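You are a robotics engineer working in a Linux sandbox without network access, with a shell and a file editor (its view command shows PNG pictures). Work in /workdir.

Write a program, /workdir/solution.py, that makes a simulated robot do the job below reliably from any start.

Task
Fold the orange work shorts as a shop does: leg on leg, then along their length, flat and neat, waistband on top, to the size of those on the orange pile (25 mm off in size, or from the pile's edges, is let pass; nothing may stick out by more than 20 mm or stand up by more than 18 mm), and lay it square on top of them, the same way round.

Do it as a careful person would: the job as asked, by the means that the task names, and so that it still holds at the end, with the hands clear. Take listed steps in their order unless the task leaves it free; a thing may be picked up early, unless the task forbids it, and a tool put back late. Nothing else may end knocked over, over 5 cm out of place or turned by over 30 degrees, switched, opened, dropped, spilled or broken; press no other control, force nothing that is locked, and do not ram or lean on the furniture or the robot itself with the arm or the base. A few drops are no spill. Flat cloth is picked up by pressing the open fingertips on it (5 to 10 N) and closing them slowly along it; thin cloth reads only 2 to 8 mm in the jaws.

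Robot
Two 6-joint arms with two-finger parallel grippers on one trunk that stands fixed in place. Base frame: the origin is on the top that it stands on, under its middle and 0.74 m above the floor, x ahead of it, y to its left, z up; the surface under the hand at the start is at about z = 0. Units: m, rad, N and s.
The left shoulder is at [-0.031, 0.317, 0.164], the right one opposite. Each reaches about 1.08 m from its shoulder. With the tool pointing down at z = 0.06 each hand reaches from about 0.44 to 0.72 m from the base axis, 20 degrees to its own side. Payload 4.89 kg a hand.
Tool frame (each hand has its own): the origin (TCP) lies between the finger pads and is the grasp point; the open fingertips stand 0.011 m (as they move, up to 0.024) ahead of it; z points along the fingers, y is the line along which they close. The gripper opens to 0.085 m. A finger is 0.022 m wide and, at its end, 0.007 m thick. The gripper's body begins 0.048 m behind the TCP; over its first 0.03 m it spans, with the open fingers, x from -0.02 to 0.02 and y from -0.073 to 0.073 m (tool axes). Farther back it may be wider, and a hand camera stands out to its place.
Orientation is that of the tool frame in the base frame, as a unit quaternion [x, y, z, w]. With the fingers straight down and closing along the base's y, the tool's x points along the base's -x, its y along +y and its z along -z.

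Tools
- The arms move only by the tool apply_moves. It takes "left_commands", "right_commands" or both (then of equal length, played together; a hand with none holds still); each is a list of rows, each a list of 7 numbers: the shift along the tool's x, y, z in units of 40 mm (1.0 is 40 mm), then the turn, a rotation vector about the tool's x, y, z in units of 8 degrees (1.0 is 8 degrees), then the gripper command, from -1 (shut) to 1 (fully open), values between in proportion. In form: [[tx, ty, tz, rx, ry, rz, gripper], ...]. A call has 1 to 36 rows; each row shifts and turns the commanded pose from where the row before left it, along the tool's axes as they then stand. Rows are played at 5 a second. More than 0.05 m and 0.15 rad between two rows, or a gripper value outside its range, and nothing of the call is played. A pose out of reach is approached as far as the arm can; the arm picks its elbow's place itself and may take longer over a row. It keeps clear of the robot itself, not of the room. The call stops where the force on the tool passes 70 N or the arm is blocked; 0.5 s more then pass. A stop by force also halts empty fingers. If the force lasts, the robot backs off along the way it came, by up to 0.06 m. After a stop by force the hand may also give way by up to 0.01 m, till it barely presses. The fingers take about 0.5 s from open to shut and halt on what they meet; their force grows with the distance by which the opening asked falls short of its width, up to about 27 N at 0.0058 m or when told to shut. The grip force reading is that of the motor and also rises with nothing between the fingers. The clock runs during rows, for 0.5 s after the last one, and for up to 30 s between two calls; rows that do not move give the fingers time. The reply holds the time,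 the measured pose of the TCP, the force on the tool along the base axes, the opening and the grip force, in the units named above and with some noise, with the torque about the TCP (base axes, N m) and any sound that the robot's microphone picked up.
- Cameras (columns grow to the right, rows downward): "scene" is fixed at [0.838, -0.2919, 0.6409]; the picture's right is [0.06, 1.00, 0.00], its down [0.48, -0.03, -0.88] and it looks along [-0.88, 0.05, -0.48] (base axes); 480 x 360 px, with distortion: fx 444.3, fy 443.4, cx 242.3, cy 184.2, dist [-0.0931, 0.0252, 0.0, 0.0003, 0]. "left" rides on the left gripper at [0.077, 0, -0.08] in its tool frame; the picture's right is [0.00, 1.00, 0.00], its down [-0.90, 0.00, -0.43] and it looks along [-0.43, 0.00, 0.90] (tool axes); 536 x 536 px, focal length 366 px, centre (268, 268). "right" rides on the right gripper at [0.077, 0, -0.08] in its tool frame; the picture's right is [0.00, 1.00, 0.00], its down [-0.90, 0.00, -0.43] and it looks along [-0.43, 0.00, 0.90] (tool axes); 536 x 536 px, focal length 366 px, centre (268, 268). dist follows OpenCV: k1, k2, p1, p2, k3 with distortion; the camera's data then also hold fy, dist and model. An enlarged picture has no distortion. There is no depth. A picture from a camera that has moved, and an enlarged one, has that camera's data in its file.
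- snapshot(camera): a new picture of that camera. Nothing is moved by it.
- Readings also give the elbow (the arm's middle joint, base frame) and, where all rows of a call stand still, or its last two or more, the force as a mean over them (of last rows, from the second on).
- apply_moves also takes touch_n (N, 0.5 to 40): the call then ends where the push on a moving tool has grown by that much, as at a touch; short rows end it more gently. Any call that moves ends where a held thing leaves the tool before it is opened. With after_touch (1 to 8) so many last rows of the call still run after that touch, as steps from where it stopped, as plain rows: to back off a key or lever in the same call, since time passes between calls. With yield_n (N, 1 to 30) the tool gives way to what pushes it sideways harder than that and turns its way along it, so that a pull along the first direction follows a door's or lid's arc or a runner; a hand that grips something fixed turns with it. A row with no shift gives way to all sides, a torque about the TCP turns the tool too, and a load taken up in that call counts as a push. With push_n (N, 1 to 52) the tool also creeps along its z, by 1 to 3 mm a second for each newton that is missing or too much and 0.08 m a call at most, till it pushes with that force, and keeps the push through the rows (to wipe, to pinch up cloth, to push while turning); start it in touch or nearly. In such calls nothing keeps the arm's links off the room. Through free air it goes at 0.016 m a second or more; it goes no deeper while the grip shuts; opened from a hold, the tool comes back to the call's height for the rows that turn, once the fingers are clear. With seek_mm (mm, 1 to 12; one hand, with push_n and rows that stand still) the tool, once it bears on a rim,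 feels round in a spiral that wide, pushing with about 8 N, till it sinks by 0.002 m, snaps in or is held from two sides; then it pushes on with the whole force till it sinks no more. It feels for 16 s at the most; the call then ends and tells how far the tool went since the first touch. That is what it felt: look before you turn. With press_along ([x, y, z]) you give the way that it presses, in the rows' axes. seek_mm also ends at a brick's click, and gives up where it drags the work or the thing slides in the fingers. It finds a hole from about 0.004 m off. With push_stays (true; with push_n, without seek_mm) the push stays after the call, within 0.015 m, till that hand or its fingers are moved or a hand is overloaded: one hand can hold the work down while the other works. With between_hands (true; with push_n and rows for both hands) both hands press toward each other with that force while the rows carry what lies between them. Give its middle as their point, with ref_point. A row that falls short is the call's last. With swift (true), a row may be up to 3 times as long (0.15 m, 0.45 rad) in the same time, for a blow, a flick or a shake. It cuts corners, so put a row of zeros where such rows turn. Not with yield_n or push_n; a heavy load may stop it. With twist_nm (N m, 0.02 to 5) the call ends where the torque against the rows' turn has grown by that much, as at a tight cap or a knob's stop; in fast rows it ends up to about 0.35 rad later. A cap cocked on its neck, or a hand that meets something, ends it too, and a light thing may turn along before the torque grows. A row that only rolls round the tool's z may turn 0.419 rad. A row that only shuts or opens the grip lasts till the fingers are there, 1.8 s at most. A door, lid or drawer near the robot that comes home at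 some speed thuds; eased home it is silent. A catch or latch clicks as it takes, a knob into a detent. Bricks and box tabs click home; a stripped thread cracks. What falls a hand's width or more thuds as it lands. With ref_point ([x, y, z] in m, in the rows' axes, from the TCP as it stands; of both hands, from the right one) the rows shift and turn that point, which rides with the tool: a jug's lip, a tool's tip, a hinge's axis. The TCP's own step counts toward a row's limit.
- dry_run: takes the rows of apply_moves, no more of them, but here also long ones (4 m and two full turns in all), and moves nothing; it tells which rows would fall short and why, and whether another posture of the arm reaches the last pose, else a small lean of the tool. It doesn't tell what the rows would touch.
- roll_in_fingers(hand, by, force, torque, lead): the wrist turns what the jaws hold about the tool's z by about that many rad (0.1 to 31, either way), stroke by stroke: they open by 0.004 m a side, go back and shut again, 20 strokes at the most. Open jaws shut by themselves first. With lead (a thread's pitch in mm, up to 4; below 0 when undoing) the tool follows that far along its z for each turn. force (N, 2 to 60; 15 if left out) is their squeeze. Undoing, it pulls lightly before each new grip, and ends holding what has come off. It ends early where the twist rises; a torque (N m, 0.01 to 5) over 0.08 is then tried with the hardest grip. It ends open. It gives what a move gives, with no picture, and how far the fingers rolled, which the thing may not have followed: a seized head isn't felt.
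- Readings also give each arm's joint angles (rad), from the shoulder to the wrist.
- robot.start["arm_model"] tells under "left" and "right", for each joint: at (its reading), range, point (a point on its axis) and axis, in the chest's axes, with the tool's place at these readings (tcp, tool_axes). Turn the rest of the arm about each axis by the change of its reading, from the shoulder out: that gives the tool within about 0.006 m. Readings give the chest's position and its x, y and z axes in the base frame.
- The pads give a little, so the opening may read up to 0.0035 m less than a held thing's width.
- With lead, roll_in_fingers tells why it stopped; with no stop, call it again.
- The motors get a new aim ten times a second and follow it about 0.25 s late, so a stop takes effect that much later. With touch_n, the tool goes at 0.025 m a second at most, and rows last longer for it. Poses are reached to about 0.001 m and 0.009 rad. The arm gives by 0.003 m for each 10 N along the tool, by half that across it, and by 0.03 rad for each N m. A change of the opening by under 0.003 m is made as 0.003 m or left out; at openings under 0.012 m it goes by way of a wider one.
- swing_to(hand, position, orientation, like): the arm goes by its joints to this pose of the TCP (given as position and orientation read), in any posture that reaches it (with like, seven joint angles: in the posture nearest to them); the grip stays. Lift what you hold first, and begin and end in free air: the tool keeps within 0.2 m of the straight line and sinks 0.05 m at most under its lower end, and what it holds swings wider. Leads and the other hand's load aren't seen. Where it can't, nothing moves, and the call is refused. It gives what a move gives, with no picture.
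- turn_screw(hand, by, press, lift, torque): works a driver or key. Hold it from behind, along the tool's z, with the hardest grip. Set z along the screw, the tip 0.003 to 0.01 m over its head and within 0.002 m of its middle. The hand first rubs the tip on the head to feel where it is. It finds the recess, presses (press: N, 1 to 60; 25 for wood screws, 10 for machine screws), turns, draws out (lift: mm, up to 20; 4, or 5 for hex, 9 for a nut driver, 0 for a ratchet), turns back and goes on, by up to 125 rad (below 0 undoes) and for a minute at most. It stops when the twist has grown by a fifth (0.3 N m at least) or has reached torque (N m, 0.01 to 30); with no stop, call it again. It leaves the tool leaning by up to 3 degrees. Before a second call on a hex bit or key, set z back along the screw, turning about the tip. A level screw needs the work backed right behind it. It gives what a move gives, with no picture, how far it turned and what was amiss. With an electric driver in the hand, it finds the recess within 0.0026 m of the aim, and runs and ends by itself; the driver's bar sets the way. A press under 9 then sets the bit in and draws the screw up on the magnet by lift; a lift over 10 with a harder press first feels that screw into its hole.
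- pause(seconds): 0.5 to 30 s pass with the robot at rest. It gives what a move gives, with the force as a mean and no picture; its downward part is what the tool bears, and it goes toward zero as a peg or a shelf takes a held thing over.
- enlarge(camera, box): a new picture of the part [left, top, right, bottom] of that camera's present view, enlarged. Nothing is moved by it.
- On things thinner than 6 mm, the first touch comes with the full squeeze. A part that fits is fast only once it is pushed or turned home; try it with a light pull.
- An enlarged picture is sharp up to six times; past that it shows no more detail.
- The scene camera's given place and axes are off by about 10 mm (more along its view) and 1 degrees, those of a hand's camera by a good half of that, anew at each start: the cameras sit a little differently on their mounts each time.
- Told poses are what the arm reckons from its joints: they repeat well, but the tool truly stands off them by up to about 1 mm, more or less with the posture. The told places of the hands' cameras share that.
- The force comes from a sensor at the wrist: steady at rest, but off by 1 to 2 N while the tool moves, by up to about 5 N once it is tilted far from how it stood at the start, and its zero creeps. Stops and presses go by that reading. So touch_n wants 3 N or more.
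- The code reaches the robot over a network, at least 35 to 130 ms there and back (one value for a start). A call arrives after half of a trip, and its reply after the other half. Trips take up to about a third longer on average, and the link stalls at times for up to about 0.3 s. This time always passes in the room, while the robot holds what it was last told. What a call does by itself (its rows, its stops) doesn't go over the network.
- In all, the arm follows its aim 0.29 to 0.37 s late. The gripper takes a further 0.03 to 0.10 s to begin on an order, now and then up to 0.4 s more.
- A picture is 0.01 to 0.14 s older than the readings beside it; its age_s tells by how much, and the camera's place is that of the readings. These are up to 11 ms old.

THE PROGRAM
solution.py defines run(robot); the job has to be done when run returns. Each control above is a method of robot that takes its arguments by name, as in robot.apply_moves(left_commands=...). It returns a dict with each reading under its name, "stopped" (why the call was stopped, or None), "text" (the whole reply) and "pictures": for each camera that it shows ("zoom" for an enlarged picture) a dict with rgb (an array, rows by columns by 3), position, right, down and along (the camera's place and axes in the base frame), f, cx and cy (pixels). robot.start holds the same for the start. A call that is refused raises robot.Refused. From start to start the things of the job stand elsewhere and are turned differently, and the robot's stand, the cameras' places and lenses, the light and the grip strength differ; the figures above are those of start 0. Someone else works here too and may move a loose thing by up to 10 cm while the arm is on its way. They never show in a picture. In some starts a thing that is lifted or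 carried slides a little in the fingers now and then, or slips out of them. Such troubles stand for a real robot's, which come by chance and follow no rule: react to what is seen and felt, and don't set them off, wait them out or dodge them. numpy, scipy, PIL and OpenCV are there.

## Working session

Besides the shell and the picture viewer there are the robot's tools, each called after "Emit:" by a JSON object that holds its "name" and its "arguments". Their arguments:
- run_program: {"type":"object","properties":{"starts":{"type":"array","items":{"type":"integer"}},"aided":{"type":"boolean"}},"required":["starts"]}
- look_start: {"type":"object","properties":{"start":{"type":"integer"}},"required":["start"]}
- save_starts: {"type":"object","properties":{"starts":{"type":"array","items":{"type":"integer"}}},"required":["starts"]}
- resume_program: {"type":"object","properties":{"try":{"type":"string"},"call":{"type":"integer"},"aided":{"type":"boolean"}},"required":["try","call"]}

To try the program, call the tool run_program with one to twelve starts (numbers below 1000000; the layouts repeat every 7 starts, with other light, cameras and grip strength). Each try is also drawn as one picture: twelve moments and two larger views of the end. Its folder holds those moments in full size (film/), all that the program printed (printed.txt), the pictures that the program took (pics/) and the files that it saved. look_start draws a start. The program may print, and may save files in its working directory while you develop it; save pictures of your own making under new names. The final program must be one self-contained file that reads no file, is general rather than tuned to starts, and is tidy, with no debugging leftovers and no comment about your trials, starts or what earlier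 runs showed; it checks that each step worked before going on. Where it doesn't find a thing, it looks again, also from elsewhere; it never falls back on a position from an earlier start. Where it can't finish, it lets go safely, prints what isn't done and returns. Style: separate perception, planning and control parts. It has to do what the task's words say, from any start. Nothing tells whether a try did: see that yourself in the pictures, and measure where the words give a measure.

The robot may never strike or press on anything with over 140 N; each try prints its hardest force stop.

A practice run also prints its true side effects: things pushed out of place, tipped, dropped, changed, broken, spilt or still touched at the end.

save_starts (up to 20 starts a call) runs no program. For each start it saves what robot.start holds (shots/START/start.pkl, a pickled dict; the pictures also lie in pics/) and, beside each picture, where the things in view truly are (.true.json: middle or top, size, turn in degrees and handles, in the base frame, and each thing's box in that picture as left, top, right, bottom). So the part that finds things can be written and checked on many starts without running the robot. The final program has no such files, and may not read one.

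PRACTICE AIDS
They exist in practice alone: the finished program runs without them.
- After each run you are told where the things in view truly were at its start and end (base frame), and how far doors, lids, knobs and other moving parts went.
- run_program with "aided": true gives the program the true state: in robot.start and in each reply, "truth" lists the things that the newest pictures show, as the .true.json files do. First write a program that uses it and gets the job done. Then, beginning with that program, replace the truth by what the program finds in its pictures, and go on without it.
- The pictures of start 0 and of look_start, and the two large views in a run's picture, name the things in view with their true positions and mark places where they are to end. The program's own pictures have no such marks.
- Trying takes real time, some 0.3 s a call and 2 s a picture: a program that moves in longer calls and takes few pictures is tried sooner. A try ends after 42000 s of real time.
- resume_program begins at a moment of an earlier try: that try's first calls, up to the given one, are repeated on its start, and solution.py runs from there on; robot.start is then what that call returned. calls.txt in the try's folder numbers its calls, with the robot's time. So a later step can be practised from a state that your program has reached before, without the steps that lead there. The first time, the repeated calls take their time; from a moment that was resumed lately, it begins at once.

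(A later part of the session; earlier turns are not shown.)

View /workdir/pics/b.png

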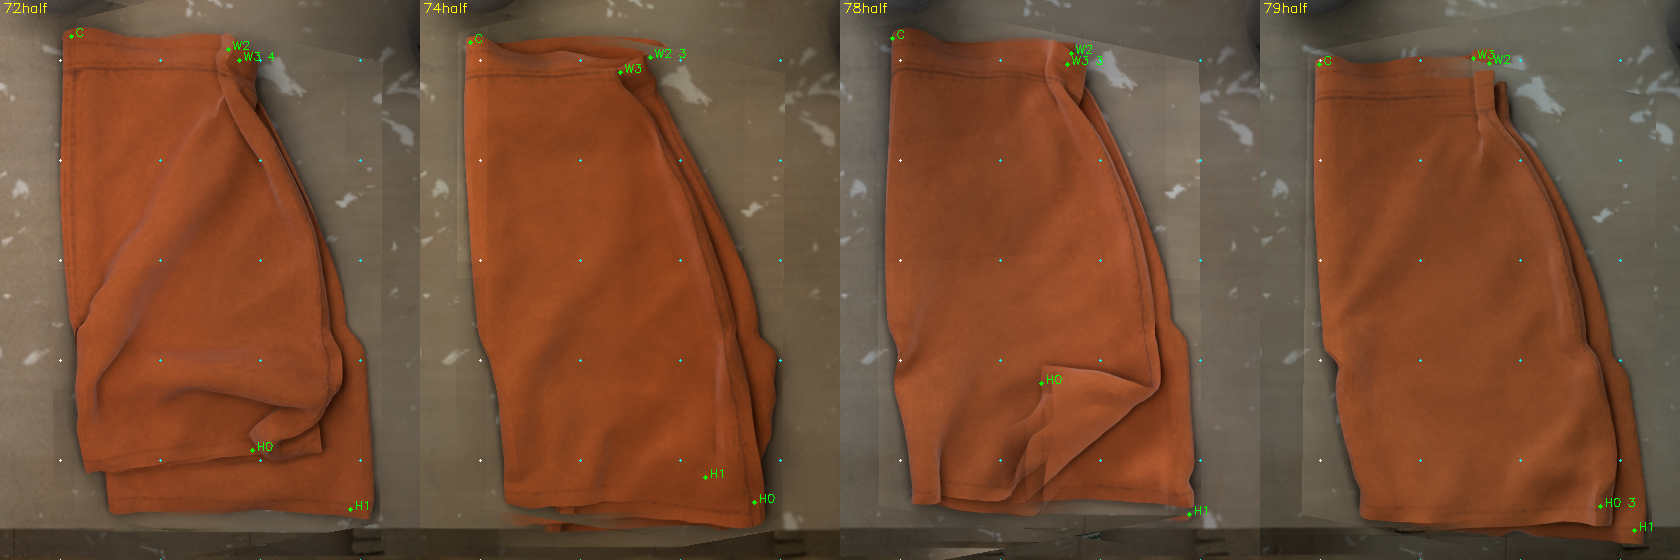

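View /workdir/pics/a.png

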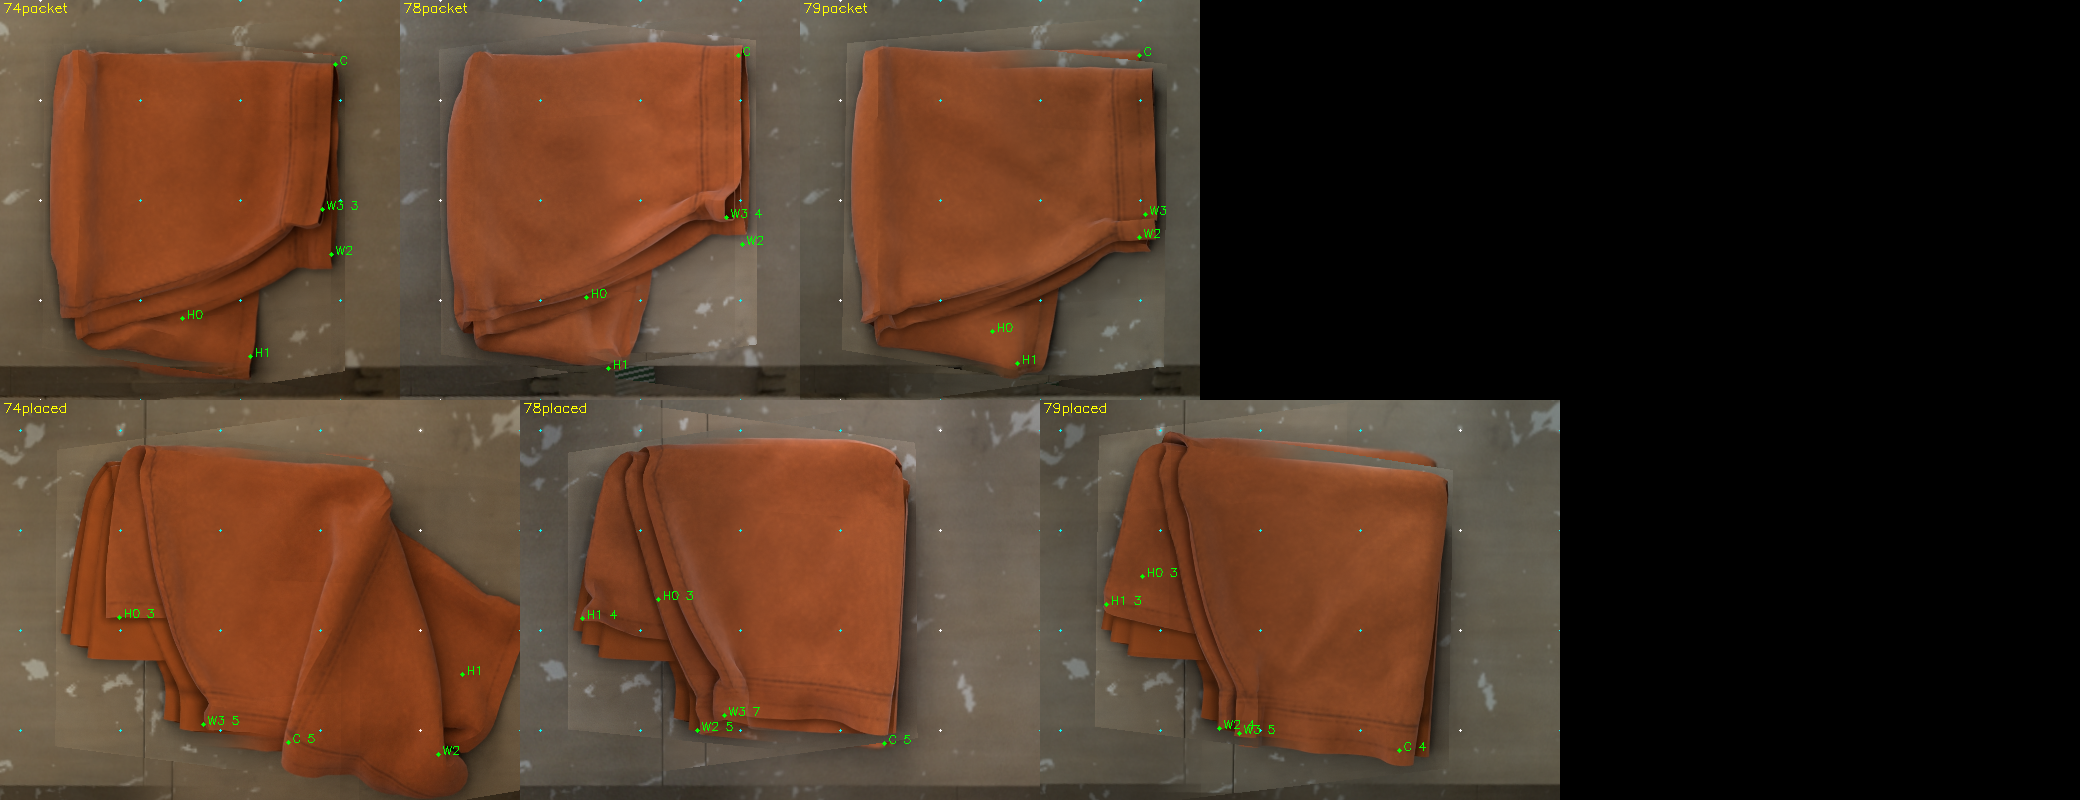

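```bash
cd /workdir; sed -n '/^STRIP/,$p' runs/016_start79/log.txt | cut -c1-210 | head -70; echo; sed -n '/^STRIP/,$p' runs/016_start72/log.txt | cut -c1-330 | head -8; echo;  sed -n '/^FLAT/,$p' runs/016_start76/log.txt | cut -c1-330 | head -4; sed -n '/^PILE/,$p' runs/016_start74/log.txt | cut -c1-210 | sed -n '11,22p'
```

```text
STRIP [ 0.103 -0.009] 1.517577328986802 [-0.001  0.247] [0.003 0.279] [0.016 0.3  ] [0.035 0.311]
HALF H,W,C [ 0.277  0.451  0.31   0.476  0.178  0.005  0.162 -0.     0.008  0.001] top 0.041 {}
[69] t=109.5 (22 rows 7.6s, real 77) | l [0.376 0.241 0.029] F[2.4, -2.3, 11.1] g6.3 | r [0.383 0.027 0.03 ] F[1.1, 0.8, 12.5] g7.2  
[70] t=113.5 (16 rows 4.0s, real 98) | l [0.494 0.301 0.339] F[-3.6, -0.3, -1.1] g6.0 | r [0.275 0.3   0.34 ] F[3.4, -0.3, -1.2] g6.9  
HANG
[71] snap left H [[0.518, 0.267, 0.157], [0.555, 0.293, 0.134]] W [[0.434, 0.326, 0.057], [0.416, 0.341, 0.056]] C [0.262, 0.327, 0.054] top 0.343
[72] snap right H [[0.518, 0.263, 0.158], [0.556, 0.29, 0.134]] W [[0.434, 0.315, 0.056], [0.416, 0.33, 0.055]] C [0.262, 0.318, 0.054] top 0.343
SCENE cross
[73] snap scene H [[0.518, 0.262, 0.158], [0.556, 0.289, 0.134]] W [[0.434, 0.31, 0.056], [0.416, 0.324, 0.054]] C [0.262, 0.316, 0.054] top 0.343
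[74] t=116.7 (10 rows 3.2s, real 72) | l [0.494 0.034 0.042] F[-5.7, 0.5, 2.9] g6.0 | r [0.274 0.036 0.043] F[5.6, 0.1, 1.9] g6.9  
[75] t=119.3 (8 rows 2.6s, real 48) | l [0.495 0.013 0.113] F[-1.5, -0.1, 0.0] g50.1 | r [0.274 0.009 0.112] F[1.0, -0.5, -0.1] g49.5  
LETGO
[76] snap left H [[0.531, 0.152, 0.005], [0.563, 0.177, 0.005]] W [[0.437, 0.299, 0.01], [0.414, 0.305, 0.022]] C [0.255, 0.299, 0.007] top 0.043
[77] snap right H [[0.531, 0.152, 0.005], [0.563, 0.177, 0.005]] W [[0.437, 0.299, 0.01], [0.414, 0.305, 0.022]] C [0.255, 0.299, 0.007] top 0.043
[78] t=122.1 (9 rows 2.8s, real 7) | l [0.381 0.32  0.461] F[0.4, -0.7, 0.3] g85.2 | r [0.379 0.02  0.461] F[-0.4, -0.3, 0.2] g85.2  
OVER packet
[79] snap left H [[0.531, 0.152, 0.005], [0.563, 0.177, 0.005]] W [[0.437, 0.299, 0.01], [0.414, 0.305, 0.022]] C [0.255, 0.299, 0.007] top 0.043
[80] snap right H [[0.531, 0.152, 0.005], [0.563, 0.177, 0.005]] W [[0.437, 0.299, 0.01], [0.414, 0.305, 0.022]] C [0.255, 0.299, 0.007] top 0.043
PACKET [0.25  0.303] -89.84922198091603 u -0.004584194653093129 0.3177252156348148 v -0.002438149452405712 0.2917345161564716
FIRST H,W,C [ 0.281  0.152  0.313  0.127  0.187  0.005  0.164 -0.001  0.005  0.004] top 0.043 {}
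[89] t=124.9 (1 rows 2.8s, real 4) | l [0.36  0.36  0.431] F[0.4, -0.7, 0.2] g85.2 | r [0.379 0.02  0.461] F[-0.4, -0.3, 0.3] g85.2  
[90] t=128.2 (13 rows 3.3s, real 11) | l [0.36  0.36  0.431] F[0.4, -0.2, 0.1] g85.2 | r [ 0.251 -0.62   0.461] F[0.4, 0.4, 0.3] g85.2  
[91] snap right H [[0.531, 0.152, 0.005], [0.563, 0.177, 0.005]] W [[0.437, 0.299, 0.01], [0.414, 0.305, 0.022]] C [0.255, 0.299, 0.007] top 0.043
PILE [ 0.132 -0.676] 8.159469069525812 0.92 ([0.135, -0.678, 0.024], 9.0)
[92] t=131.6 (11 rows 3.4s, real 12) | l [0.36  0.36  0.431] F[0.4, -0.4, 0.0] g85.2 | r [-0.035 -0.701  0.016] F[-0.5, 0.2, 0.6] g85.2  
[93] t=135.9 (13 rows 4.3s, real 21) | l [0.36  0.36  0.431] F[0.5, -0.4, 0.0] g85.2 | r [ 0.185 -0.661  0.113] F[0.3, -0.2, -0.1] g85.2  
[94] t=138.1 (7 rows 2.2s, real 7) | l [0.36  0.36  0.431] F[0.6, -0.6, -0.3] g85.2 | r [ 0.36  -0.62   0.462] F[0.1, 0.1, 0.2] g85.2  
[95] snap right H [[0.531, 0.152, 0.005], [0.563, 0.177, 0.005]] W [[0.437, 0.299, 0.01], [0.414, 0.305, 0.022]] C [0.255, 0.299, 0.007] top 0.043
PILE [ 0.353 -0.65 ] 6.140608006821481 0.97 ([0.356, -0.652, 0.024], 7.0)
[96] t=141.0 (9 rows 2.9s, real 9) | l [0.36  0.36  0.431] F[-0.1, -1.0, 0.1] g85.2 | r [ 0.389 -0.837  0.018] F[0.5, 0.3, 0.4] g85.2  
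[97] t=146.2 (18 rows 5.2s, real 26) | l [0.36  0.36  0.431] F[0.2, -0.9, 0.2] g85.2 | r [ 0.376 -0.378  0.111] F[0.1, 0.3, 0.1] g85.2  
[98] t=148.2 (6 rows 2.0s, real 6) | l [0.36  0.36  0.431] F[0.3, -0.8, 0.1] g85.2 | r [ 0.37  -0.147  0.461] F[-0.1, -0.1, 0.3] g85.2  
[99] snap right H [[0.531, 0.152, 0.005], [0.563, 0.177, 0.005]] W [[0.437, 0.299, 0.01], [0.414, 0.305, 0.022]] C [0.255, 0.299, 0.007] top 0.043
PILE [ 0.37  -0.188] -4.839786903302183 0.97 ([0.373, -0.192, 0.024], -4.0)
[100] t=153.5 (18 rows 5.3s, real 98) | l [0.282 0.029 0.031] F[0.7, -0.7, 13.4] g8.4 | r [0.508 0.031 0.032] F[-4.4, -3.3, 18.1] g9.6  
[101] t=157.4 (16 rows 3.9s, real 121) | l [ 0.513 -0.076  0.369] F[-0.9, -1.9, -1.3] g7.2 | r [ 0.494 -0.306  0.371] F[0.3, 2.4, -0.8] g6.3  
HANG
[102] snap left H [[0.466, -0.323, 0.201], [0.483, -0.357, 0.174]] W [[0.512, -0.239, 0.086], [0.532, -0.222, 0.086]] C [0.532, -0.063, 0.085] top 0.378
[103] snap right H [[0.476, -0.325, 0.2], [0.503, -0.358, 0.174]] W [[0.512, -0.239, 0.086], [0.532, -0.221, 0.086]] C [0.533, -0.063, 0.085] top 0.378
SCENE second
[104] snap scene H [[0.481, -0.325, 0.2], [0.514, -0.357, 0.175]] W [[0.518, -0.24, 0.086], [0.537, -0.222, 0.087]] C [0.542, -0.064, 0.085] top 0.378
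[105] t=160.6 (10 rows 3.2s, real 90) | l [ 0.25  -0.052  0.075] F[0.4, -4.5, 0.0] g7.2 | r [ 0.235 -0.276  0.079] F[0.2, 4.1, 1.7] g6.3  
[106] t=163.1 (8 rows 2.5s, real 61) | l [ 0.226 -0.051  0.144] F[-1.5, -1.2, -0.3] g49.5 | r [ 0.213 -0.276  0.143] F[-0.6, 1.3, -0.6] g49.5  
LETGO
[107] snap left H [[0.346, -0.318, 0.034], [0.374, -0.354, 0.031]] W [[0.498, -0.241, 0.045], [0.503, -0.221, 0.054]] C [0.52, -0.061, 0.04] top 0.063
[108] snap right H [[0.346, -0.318, 0.034], [0.374, -0.354, 0.031]] W [[0.498, -0.241, 0.045], [0.503, -0.221, 0.054]] C [0.52, -0.061, 0.04] top 0.063
[109] t=166.6 (12 rows 3.5s, real 10) | l [ 0.381 -0.04   0.46 ] F[-0.6, -0.3, -0.1] g83.7 | r [ 0.38  -0.338  0.462] F[-0.2, 0.0, -0.2] g82.8  
OVER placed
[110] snap left H [[0.346, -0.318, 0.034], [0.374, -0.354, 0.031]] W [[0.498, -0.241, 0.045], [0.503, -0.221, 0.054]] C [0.52, -0.061, 0.04] top 0.063
[111] snap right H [[0.346, -0.318, 0.034], [0.374, -0.354, 0.031]] W [[0.498, -0.241, 0.045], [0.503, -0.221, 0.054]] C [0.52, -0.061, 0.04] top 0.063
PLACED H,W,C [ 0.285  0.147  0.319  0.116  0.195  0.002  0.175 -0.001  0.014 -0.004] top 0.063 {}
[120] t=170.0 (5 rows 3.4s, real 6) | l [0.36  0.42  0.362] F[0.0, -0.1, 0.1] g83.7 | r [ 0.379 -0.338  0.361] F[-0.3, 0.3, 0.4] g82.8  
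[121] t=173.8 (15 rows 3.8s, real 11) | l [0.36  0.42  0.362] F[-0.3, -0.4, 0.2] g83.7 | r [0.386 0.003 0.02 ] F[-0.4, 0.6, 0.1] g82.8  
[122] t=178.4 (19 rows 4.6s, real 92) | l [0.36  0.42  0.362] F[-0.1, 0.0, 0.1] g83.7 | r [ 0.334 -0.469  0.117] F[-0.5, 0.4, -0.4] g82.8  
[123] t=180.4 (6 rows 2.0s, real 8) | l [0.361 0.42  0.362] F[-0.3, -0.3, 0.2] g83.7 | r [ 0.361 -0.62   0.461] F[-0.1, 0.3, 0.1] g82.8  
[124] snap right H [[0.318, -0.788, 0.034], [0.351, -0.824, 0.033]] W [[0.464, -0.7, 0.045], [0.468, -0.678, 0.054]] C [0.472, -0.519, 0.039] top 0.062
PILE [ 0.338 -0.657] -2.3276331176070926 0.58 ([0.336, -0.66, 0.024], 0.0)
[125] t=183.5 (10 rows 3.1s, real 9) | l [0.36  0.42  0.362] F[-0.1, -0.3, 0.2] g83.7 | r [ 0.508 -0.649  0.02 ] F[-0.3, 0.0, 0.5] g82.8  
[126] t=187.0 (13 rows 3.5s, real 49) | l [0.36  0.42  0.362] F[-0.1, -0.5, 0.0] g83.7 | r [ 0.299 -0.635  0.113] F[-0.2, 0.0, -0.4] g82.8  
[127] t=189.3 (8 rows 2.3s, real 7) | l [0.36  0.42  0.362] F[0.0, -0.5, 0.2] g83.7 | r [ 0.2  -0.62  0.46] F[-0.2, 0.2, -0.1] g82.8  
[128] snap right H [[0.143, -0.807, 0.034], [0.182, -0.836, 0.033]] W [[0.27, -0.693, 0.044], [0.271, -0.672, 0.054]] C [0.246, -0.514, 0.039] top 0.062
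PILE [ 0.138 -0.674] 8.29393811319187 0.57 ([0.137, -0.677, 0.024], 11.0)
OVER pile
[129] snap right H [[0.143, -0.807, 0.034], [0.182, -0.836, 0.033]] W [[0.27, -0.693, 0.044], [0.271, -0.672, 0.054]] C [0.246, -0.514, 0.039] top 0.062
SCENE end
[134] snap scene H [[0.143, -0.807, 0.034], [0.182, -0.836, 0.033]] W [[0.27, -0.693, 0.044], [0.271, -0.672, 0.054]] C [0.246, -0.514, 0.039] top 0.062
END {'name': 'orange work shorts', 'centre': [0.101, -0.663, 0.042], 'corners': [[0.187, -0.833, 0.044], [0.246, -0.509, 0.046], [-0.039, -0.549, 0.051], [0.018, -0.837, 0.04]], 'top_z': 0.062, 'own_corners': [

STRIP [ 0.079 -0.001] 1.7971009153143243 [-0.002  0.223] [0.001 0.259] [0.004 0.277] [0.031 0.283]
HALF H,W,C [ 0.18   0.417  0.276  0.479  0.169  0.016  0.179  0.027  0.012 -0.002] top 0.047 {}
[56] t=81.7 (22 rows 7.3s, real 111) | l [0.35  0.239 0.029] F[-0.9, -3.3, 17.1] g8.0 | r [0.357 0.034 0.031] F[-0.6, -0.4, 17.5] g9.9  
[57] t=85.0 (16 rows 3.3s, real 112) | l [0.466 0.296 0.35 ] F[0.4, -0.2, -1.0] g6.8 | r [0.282 0.227 0.35 ] F[0.6, -0.2, -2.0] g7.6  right hand out of reach, approached as far as the arm can: row 13 (row 13: the arm would meet the other arm; short by 0.016 m and 0.087 rad)
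MISHAP the left hand fell short
[58] t=86.5 (4 rows 1.5s, real 37) | l [0.466 0.296 0.426] F[0.4, 0.3, -0.8] g50.5 | r [0.282 0.227 0.427] F[0.1, -0.2, -1.0] g50.2  
[59] t=87.4 (1 rows 0.9s, real 16) | l [0.466 0.296 0.428] F[0.6, 0.2, -1.4] g50.5 | r [0.282 0.227 0.427] F[-0.2, -0.2, -1.1] g50.2  
[60] t=89.5 (7 rows 2.1s, real 7) | l [0.35  0.149 0.461] F[1.3, 1.2, -0.1] g85.1 | r [ 0.349 -0.15   0.462] F[0.1, 0.4, -0.6] g85.1  

FLAT [ 0.085 -0.012] 1.1 0.85 short [0.006 0.001 0.003 0.005 0.001 0.003 0.003 0.002 0.004 0.001] crotch [-0.001  0.281]
[38] t=69.0 (18 rows 4.9s, real 83) | l [ 0.467 -0.275  0.028] F[-0.3, 1.2, 4.6] g0.0 | r [ 0.123 -0.186  0.029] F[0.1, 0.5, 12.6] g3.1  
MISHAP left is empty
[39] t=70.6 (4 rows 1.6s, real 51) | l [ 0.468 -0.273  0.099] F[-0.4, 0.8, -0.7] g49.9 | r [ 0.12  -0.185  0.101] F[-0.1, 0.3, 0.2] g50.8  
PILE [ 0.367 -0.191] -2.9438661997453437 0.98 ([0.371, -0.193, 0.024], -2.0)
[85] t=124.4 (18 rows 5.3s, real 86) | l [0.285 0.018 0.032] F[-1.1, 1.5, 18.6] g7.9 | r [0.511 0.025 0.03 ] F[0.1, -3.1, 12.0] g6.8  
[86] t=128.2 (16 rows 3.8s, real 95) | l [ 0.511 -0.075  0.365] F[-0.9, -2.0, -1.9] g3.5 | r [ 0.497 -0.304  0.371] F[0.6, 2.5, -0.4] g3.5  
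HANG
[87] snap left H [[0.491, -0.312, 0.186], [0.445, 0.045, 0.002]] W [[0.542, -0.006, 0.001], [0.491, -0.229, 0.098]] C [0.541, -0.131, 0.073] top 0.372
[88] snap right H [[0.492, -0.312, 0.186], [0.445, 0.045, 0.002]] W [[0.542, -0.006, 0.001], [0.498, -0.229, 0.098]] C [0.544, -0.135, 0.074] top 0.372
SCENE second
[89] snap scene H [[0.493, -0.312, 0.186], [0.445, 0.045, 0.002]] W [[0.542, -0.006, 0.001], [0.506, -0.229, 0.098]] C [0.547, -0.14, 0.076] top 0.372
[90] t=131.2 (10 rows 3.0s, real 71) | l [ 0.242 -0.06   0.074] F[0.3, -1.1, 0.7] g3.5 | r [ 0.236 -0.281  0.079] F[1.5, 0.4, 0.6] g3.5  
[91] t=133.5 (8 rows 2.3s, real 50) | l [ 0.218 -0.059  0.146] F[-0.3, 0.0, -0.4] g49.5 | r [ 0.212 -0.281  0.143] F[1.4, -0.6, -0.1] g49.9  
LETGO
[92] snap left H [[0.387, -0.301, 0.033], [0.444, 0.042, 0.002]] W [[0.524, 0.018, 0.001], [0.494, -0.217, 0.051]] C [0.512, -0.132, 0.052] top 0.081
```

```bash
cd /workdir; ls; ls dev runs | head -150; wc -l dev/*.py
```

```text
dev
errors.pkl
pics
runs
shots
solution.py
start0
dev:
dbg.py
e1.py
e10.py
e2.py
e3.py
e4.py
e5.py
e6.py
e7.py
e8.py
e9.py
fake.py
fake2.py
head.py
job.py
kin.py
lib.py
move.py
old
ov.py
ovg.py
p1.py
p2.py
raw.py
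see.py
shape.py
sheet.py
show.py
stagea.py
t10.py
t8.py
t9.py
tp2.py
viz.py

runs:
002_start1
003_start0
004_start0
005_start0
005_start1
005_start2
005_start3
006_start12
006_start13
006_start14
006_start16
006_start17
006_start18
006_start19
006_start20
006_start21
006_start22
006_start23
007_start0
008_start2
009_start0
009_start1
009_start2
009_start3
009_start4
009_start5
009_start6
010_start24
010_start25
010_start26
010_start27
010_start28
010_start30
010_start31
010_start32
010_start33
010_start34
010_start35
011_start36
011_start37
011_start38
011_start39
011_start40
011_start41
011_start42
011_start43
011_start44
011_start45
011_start46
011_start47
012_start0
013_start48
013_start49
013_start50
013_start51
013_start52
013_start53
013_start54
013_start55
013_start56
013_start58
013_start59
014_start0
014_start2
014_start3
014_start4
014_start5
014_start6
015_start60
015_start61
015_start62
015_start63
015_start64
015_start65
015_start66
015_start67
015_start68
015_start69
015_start70
015_start71
016_start72
016_start73
016_start74
016_start75
016_start76
016_start77
016_start78
016_start79
016_start80
016_start81
016_start82
016_start83
    31 dev/dbg.py
    18 dev/e1.py
   177 dev/e10.py
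    27 dev/e2.py
    64 dev/e3.py
    15 dev/e4.py
    19 dev/e5.py
   137 dev/e6.py
    80 dev/e7.py
   119 dev/e8.py
   118 dev/e9.py
    32 dev/fake.py
    12 dev/fake2.py
    28 dev/head.py
    75 dev/job.py
    43 dev/kin.py
   169 dev/lib.py
   121 dev/move.py
    16 dev/ov.py
    10 dev/ovg.py
    17 dev/p1.py
    24 dev/p2.py
     9 dev/raw.py
   114 dev/see.py
   101 dev/shape.py
     7 dev/sheet.py
    47 dev/show.py
     0 dev/stagea.py
    33 dev/t10.py
    37 dev/t8.py
    31 dev/t9.py
     9 dev/tp2.py
    46 dev/viz.py
  1786 total
```

```bash
cd /workdir; cat dev/head.py dev/dbg.py dev/move.py dev/see.py
```

```text
import cv2
import numpy as np
from scipy import ndimage
from scipy.optimize import least_squares
from scipy.spatial.transform import Rotation as Rot

HANDS = ('left', 'right')
SIDE = {'left': 1, 'right': -1}
OTHER = {'left': 'right', 'right': 'left'}
OPEN = 0.085


def unit(vector):
    vector = np.asarray(vector, float)
    return vector / max(np.linalg.norm(vector), 1e-9)


def bearing(vector):
    return float(np.degrees(np.arctan2(vector[1], vector[0])))


def heading(degrees):
    return np.array([np.cos(np.radians(degrees)), np.sin(np.radians(degrees))])


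def wrap(degrees, period=360):
    return (degrees + period / 2) % period - period / 2

import os, re, time, pickle, builtins
_LOG = open('log.txt', 'a') if os.path.basename(os.getcwd()) != 'workdir' else None
np.set_printoptions(precision=3, suppress=True, linewidth=220)
def log(*a): builtins.print(*a, file=_LOG, flush=True)
def start_no():
    m = re.search(r'start(\d+)', os.getcwd()); return int(m.group(1)) if m else int(os.environ.get('ST', 0))
class Spy:
    """logs every call"""
    def __init__(s, robot):
        s._r = robot; s.start = robot.start; s.Refused = robot.Refused; s.n = 0; s.truth = None; s.pile = None; s.t = robot.start['time']; s.keep(robot.start)
    def keep(s, r):
        if r.get('truth'): s.last = r['truth']
        for t in r.get('truth') or []:
            if t['name'] == 'orange work shorts': s.truth = t
            if t['name'] == 'folded orange shorts' and t['centre'][2] > 0.02: s.pile = t
    def corners(s): return np.array(s.truth['own_corners'])
    def __getattr__(s, name):
        f = getattr(s._r, name)
        def call(**kw):
            t = time.time(); r = f(**kw); s.n += 1; s.keep(r)
            if name == 'apply_moves':
                n = len(kw.get('left_commands') or kw.get('right_commands'))
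                notes = [l for l in r.get('text', '').split('\n') if 'short' in l and 'orange' not in l or 'hardest' in l or 'sound' in l]
                log(f"[{s.n}] t={r['time']:.1f} ({n} rows {r['time']-s.t:.1f}s, real {time.time()-t:.0f})", *(f"| {h[0]} {np.array(r[h+'_position'])} F{r[h+'_force']} g{r[h+'_finger_gap']*1000:.1f}" for h in HANDS), (r['stopped'] or '')[:70], ' '.join(notes)[:200])
            elif name == 'snapshot':
                T = s.truth
                log(f"[{s.n}] snap {kw['camera']}", *(('H', T['own_corners'][:2], 'W', T['own_corners'][2:], 'C', T['neck'], 'top', T['top_z']) if T else ()))
            s.t = r.get('time', s.t)
            return r
        return call

def tip_length(gap):
    """How far the fingertips stand ahead of the TCP at this opening."""
    return 0.024 - 0.0571 * (1 - np.sqrt(1 - (gap / 2 / 0.0571 - 0.109) ** 2))


def tool_axes(yaw, lean=(0, 0)):
    """Fingers down, camera looking toward the bearing `yaw`; `lean` swings the fingers toward +x, +y (degrees)."""
    upright = Rot.from_euler('z', yaw, degrees=True).as_matrix() @ np.diag([-1.0, 1.0, -1.0])
    return Rot.from_rotvec([lean[1], -lean[0], 0], degrees=True).as_matrix() @ upright


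def tip_offset(axes, gap):
    """From the TCP to the middle between the fingertips, at the height of their lowest edge."""
    return tip_length(gap) * axes[:, 2] - [0, 0, 0.011 * abs(axes[2, 0]) + gap / 2 * abs(axes[2, 1])]


def pose(xy=None, z=None, yaw=None, lean=None, gap=None):
    """A waypoint of the fingertips [x, y, z, yaw, lean x, lean y, gap]; what is left out stays as it was."""
    parts = zip((xy, z, yaw, lean, gap), (2, 1, 1, 2, 1))
    return np.concatenate([np.full(n, np.nan) if part is None else np.ravel(part)[:n] for part, n in parts]).astype(float)


def resample(path, marks, moments):
    return np.stack([np.interp(moments, marks, column) for column in path.T], 1)


class Arms:
    """Turns waypoints into rows of apply_moves and keeps the latest readings."""

    def __init__(self, robot):
        self.robot, self.reading = robot, robot.start
        self.aim = {}
        for hand in HANDS:
            gap = self.gap(hand)
            self.read_aim(hand, gap if gap > 0.02 else 0.0)

    def position(self, hand):
        return np.array(self.reading[hand + '_position'], float)

    def axes(self, hand):
        return Rot.from_quat(self.reading[hand + '_orientation']).as_matrix()

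    def gap(self, hand):
        return float(self.reading[hand + '_finger_gap'])

    def force(self, hand):
        return np.array(self.reading[hand + '_force'], float)

    def read_aim(self, hand, gap):
        axes, joints = self.axes(hand), self.reading[hand + '_joint angles']
        along = axes[:, 2]
        lean = unit(along[:2]) * np.degrees(np.arccos(np.clip(-along[2], -1, 1)))
        yaw = bearing(-(tool_axes(0, lean) @ np.diag([-1.0, 1.0, -1.0])).T @ axes[:, 0])
        by_joints = SIDE[hand] * np.degrees(joints[-1] - joints[0])
        tip = self.position(hand) + tip_offset(axes, gap)
        self.aim[hand] = pose(tip, tip[2], by_joints + wrap(yaw - by_joints), lean, gap)

    def fill(self, hand, waypoints):
        filled = [self.aim[hand]]
        for waypoint in np.atleast_2d(waypoints):
            filled.append(np.where(np.isnan(waypoint), filled[-1], waypoint))
        return np.array(filled)

    def move(self, paths, speed=0.45, ease=1, then=None, **options):
        """Both hands pass through their waypoints together, at up to `speed` m/s; the rows `then` follow."""
        paths = {hand: self.fill(hand, path) for hand, path in paths.items()}
        stride = speed / 5
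        cost = 1e-3
        for path in paths.values():
            steps = np.diff(path, axis=0)
            cost = np.maximum(cost, np.linalg.norm(steps[:, :3], axis=1) / stride)
            cost = np.maximum(cost, np.linalg.norm(steps[:, 3:6], axis=1) / min(200 * stride, 22))
        marks = np.r_[0, np.cumsum(cost)]
        count = 0
        pace = np.zeros(0)
        while pace.sum() < marks[-1]:
            count += 1
            pace = np.minimum(1, np.minimum(np.arange(1, count + 1), np.arange(count, 0, -1)) / (ease + 1))
        moments = np.cumsum(pace) * marks[-1] / pace.sum()
        then = then or {}
        still = [pose()] * max(map(len, then.values()), default=0)
        return self.play({hand: [*resample(path, marks, moments), *then.get(hand, still)]
                          for hand, path in paths.items()}, **options)

    def play(self, paths, **options):
        """One row for each waypoint, more where a step is too long. Returns why the hands did not get there, or None."""
        paths = {hand: self.fill(hand, path) for hand, path in paths.items()}
        steps = np.diff(list(paths.values()), axis=1)
        shares = np.maximum(np.linalg.norm(steps[..., :3], axis=2) / 0.13, np.linalg.norm(steps[..., 3:6], axis=2) / 23)
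        marks = np.r_[0, np.cumsum(np.floor(shares.max(0)) + 1)]
        paths = {hand: resample(path, marks, np.arange(1, marks[-1] + 1)) for hand, path in paths.items()}
        for first in range(0, int(marks[-1]), 36):
            parts = {hand: path[first:first + 36] for hand, path in paths.items()}
            rows = {hand + '_commands': self.rows(hand, part) for hand, part in parts.items()}
            every = np.concatenate(list(rows.values()))
            if np.linalg.norm(every[:, :3], axis=1).max() > 1.24 or np.linalg.norm(every[:, 3:6], axis=1).max() > 1.07:
                options['swift'] = True
            self.reading = self.robot.apply_moves(**rows, **options)
            trouble = self.reading['stopped']
            for hand, part in parts.items():
                self.aim[hand] = part[-1]
                tip = self.position(hand) + tip_offset(self.axes(hand), part[-1, 6])
                if self.reading['stopped'] or np.linalg.norm(tip - part[-1, :3]) > 0.012:
                    self.read_aim(hand, part[-1, 6])
                    trouble = trouble or f'the {hand} hand fell short'
            if trouble:
                return trouble
        return None

    def rows(self, hand, waypoints):
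        place, axes = self.position(hand), self.axes(hand)
        rows = []
        for waypoint in waypoints:
            goal = tool_axes(waypoint[3], waypoint[4:6])
            turn = Rot.from_matrix(axes.T @ goal).as_rotvec(degrees=True)
            grip = np.clip(2 * waypoint[6] / OPEN - 1, -1, 1)
            tcp = waypoint[:3] - tip_offset(goal, waypoint[6])
            rows.append([*(axes.T @ (tcp - place) / 0.04).tolist(), *(turn / 8).tolist(), float(grip)])
            place, axes = tcp, goal
        return rows

CAMERA_PLACE = np.array([0.077, 0, -0.08])
CAMERA_AXES = np.array([[0, 1, 0], [-0.903, 0, -0.43], [-0.43, 0, 0.903]]).T
def orange(rgb):
    """Pixels of orange cloth: clearly redder than wood, whatever the light's cast."""
    red, green, blue = np.log(cv2.GaussianBlur(rgb, (0, 0), 0.7).astype(np.float32) + 3).transpose(2, 0, 1)
    redness = red - green - 0.3 * (green - blue)
    plain = (redness < 0.3) & (red > np.log(50))
    return (redness > (np.median(redness[plain]) if plain.any() else 0.08) + 0.21) & (red > np.log(30))
class View:
    """One picture of a hand camera with its place in the base frame."""
    def __init__(self, picture, hand, gap=OPEN):
        self.rgb, self.hand, self.gap = picture['rgb'], hand, gap
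        self.f, self.centre = float(picture['f']), np.array([picture['cx'], picture['cy']], float)
        self.origin = np.array(picture['position'], float)
        self.axes = np.array([picture['right'], picture['down'], picture['along']], float).T
    def corrected(self, error):
        view = object.__new__(View); view.__dict__.update(self.__dict__)
        view.origin = self.origin + self.axes @ error[:3]
        view.axes = self.axes @ Rot.from_rotvec(error[3:]).as_matrix()
        return view
    def pixels(self, points):
        local = (np.asarray(points, float) - self.origin) @ self.axes
        return self.centre + self.f * local[..., :2] / np.maximum(local[..., 2:], 1e-3)
    def on_level(self, pixels, z=0.0):
        flat = (np.asarray(pixels, float) - self.centre) / self.f
        rays = np.concatenate([flat, np.ones_like(flat[..., :1])], -1) @ self.axes.T
        return self.origin + rays * ((z - self.origin[2]) / rays[..., 2:])
    def clear(self):
        """Pixels that the hand's own fingers leave free."""
        mask = np.ones(self.rgb.shape[:2], np.uint8)
        for sign in (-1, 1):
            inner, tip = self.gap / 2 - 0.004, tip_length(self.gap) + 0.004
            sections = ((tip, inner, inner + 0.017), (tip - 0.035, inner, inner + 0.026), (-0.045, inner, 0.08))
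            for near, far in zip(sections, sections[1:]):
                box = np.array([(x, sign * y, z) for z, *ys in (near, far) for y in ys for x in (-0.016, 0.016)])
                local = (box - CAMERA_PLACE) @ CAMERA_AXES
                outline = self.centre + self.f * local[:, :2] / local[:, 2:]
                cv2.fillConvexPoly(mask, cv2.convexHull(outline.astype(np.int32)), 0)
        return mask

class Grid:
    def __init__(self, x0, x1, y0, y1, step):
        self.corner, self.step = np.array([x0, y0]), step
        self.x, self.y = np.meshgrid(np.arange(x0, x1, step), np.arange(y0, y1, step), indexing='ij')
    def sample(self, view, image, z=0.0):
        uv = (view.pixels(np.stack([self.x, self.y, np.full_like(self.x, z)], -1)) - PIX).astype(np.float32)
        return cv2.remap(image, uv[..., 0], uv[..., 1], cv2.INTER_LINEAR)
    def xy(self, cells):
        return self.corner + self.step * np.asarray(cells, float)[..., ::-1]
    def cells(self, xy):
        return ((np.asarray(xy, float)[..., :2] - self.corner) / self.step)[..., ::-1]
PIX=0.5
def table_matches(views):
    grid = Grid(0.12, 0.55, -0.9, 0.55, 0.0015)
    half, reach = 14, 18
    maps, valid = [], []
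    for view in views:
        grey = cv2.cvtColor(view.rgb, cv2.COLOR_RGB2GRAY).astype(np.float32)
        flat = grid.sample(view, grey)
        maps.append(cv2.GaussianBlur(flat, (0, 0), 1.0) - cv2.GaussianBlur(flat, (0, 0), 8))
        bare = view.clear() & ~cv2.dilate(orange(view.rgb).astype(np.uint8), np.ones((15, 15), np.uint8))
        valid.append(cv2.erode(grid.sample(view, bare * 255) // 255, np.ones((2 * half + 5,) * 2, np.uint8)))
    matches = []
    for i in range(len(views)):
        for j in range(i):
            both = valid[i] & valid[j]
            both[:half + reach] = both[-half - reach - 1:] = 0
            both[:, :half + reach] = both[:, -half - reach - 1:] = 0
            corners = cv2.goodFeaturesToTrack(maps[i], 40, 0.05, 20, mask=both, blockSize=9) if both.any() else None
            here, there = [], []
            for c, r in ([] if corners is None else corners.reshape(-1, 2).astype(int)):
                patch = maps[i][r - half:r + half + 1, c - half:c + half + 1]
                m = half + reach
                score = cv2.matchTemplate(maps[j][r - m:r + m + 1, c - m:c + m + 1], patch, cv2.TM_CCOEFF_NORMED)
                _, best, _, (u, v) = cv2.minMaxLoc(score)
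                if best > 0.8 and 0 < min(u, v) and max(u, v) < 2 * reach:
                    peak = lambda a, b, d: 0.5 * (a - d) / (a - 2 * b + d)
                    here.append((c, r))
                    there.append((c - reach + u + peak(*score[v, u - 1:u + 2]), r - reach + v + peak(*score[v - 1:v + 2, u])))
            if here:
                matches.append([(k, views[k].pixels(np.c_[grid.xy(cells), np.zeros(len(cells))])) for k, cells in ((i, here), (j, there))])
    return matches
def mount_errors(views):
    matches = table_matches(views)
    spread = np.tile([0.004] * 3 + [0.008] * 3, 2)
    def misfit(x):
        errors = dict(zip(('left', 'right'), (x * spread).reshape(2, 6)))
        fixed = [view.corrected(errors[view.hand]) for view in views]
        gaps = [(fixed[i].on_level(a) - fixed[j].on_level(b))[:, :2].ravel() / 0.001 for (i, a), (j, b) in matches]
        return np.concatenate(gaps + [x])
    fit = least_squares(misfit, np.zeros(12), loss='soft_l1')
    mount_errors.info=(len(fit.fun)//2, np.median(np.abs(misfit(np.zeros(12)))), np.median(np.abs(fit.fun)))
    return dict(zip(('left', 'right'), (fit.x * spread).reshape(2, 6)))

BENCH = Grid(-0.1, 0.6, -0.5, 0.56, 0.002)
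def footprint(views, grid=BENCH, z=0.004):
    """Cells that look orange in every view that shows them."""
    votes = np.zeros(grid.x.shape, int); vetoes = votes.copy()
    for view in views:
        both = grid.sample(view, np.dstack([view.clear(), orange(view.rgb)]).astype(np.uint8) * 255, z)
        shown, cloth = both[..., 0] == 255, both[..., 1] > 127
        votes += shown & cloth; vetoes += shown & ~cloth
    return cv2.morphologyEx(((votes > 0) & (vetoes == 0)).astype(np.uint8), cv2.MORPH_OPEN, np.ones((3, 3), np.uint8))
def blob_points(mask, grid=BENCH):
    count, labels, stats, _ = cv2.connectedComponentsWithStats(mask)
    if count < 2: return np.zeros((0, 2))
    chosen = labels == 1 + np.argmax(stats[1:, cv2.CC_STAT_AREA])
    return np.stack([grid.x[chosen], grid.y[chosen]], 1)
def far_tip(points, direction):
    """The outermost point along `direction`, and the way from it into the cloth."""
    reach = points @ direction
    tip = points[reach > reach.max() - 0.003].mean(0)
    near = points[np.linalg.norm(points - tip, axis=1) < 0.06]
    return tip, unit(near.mean(0) - tip)
```

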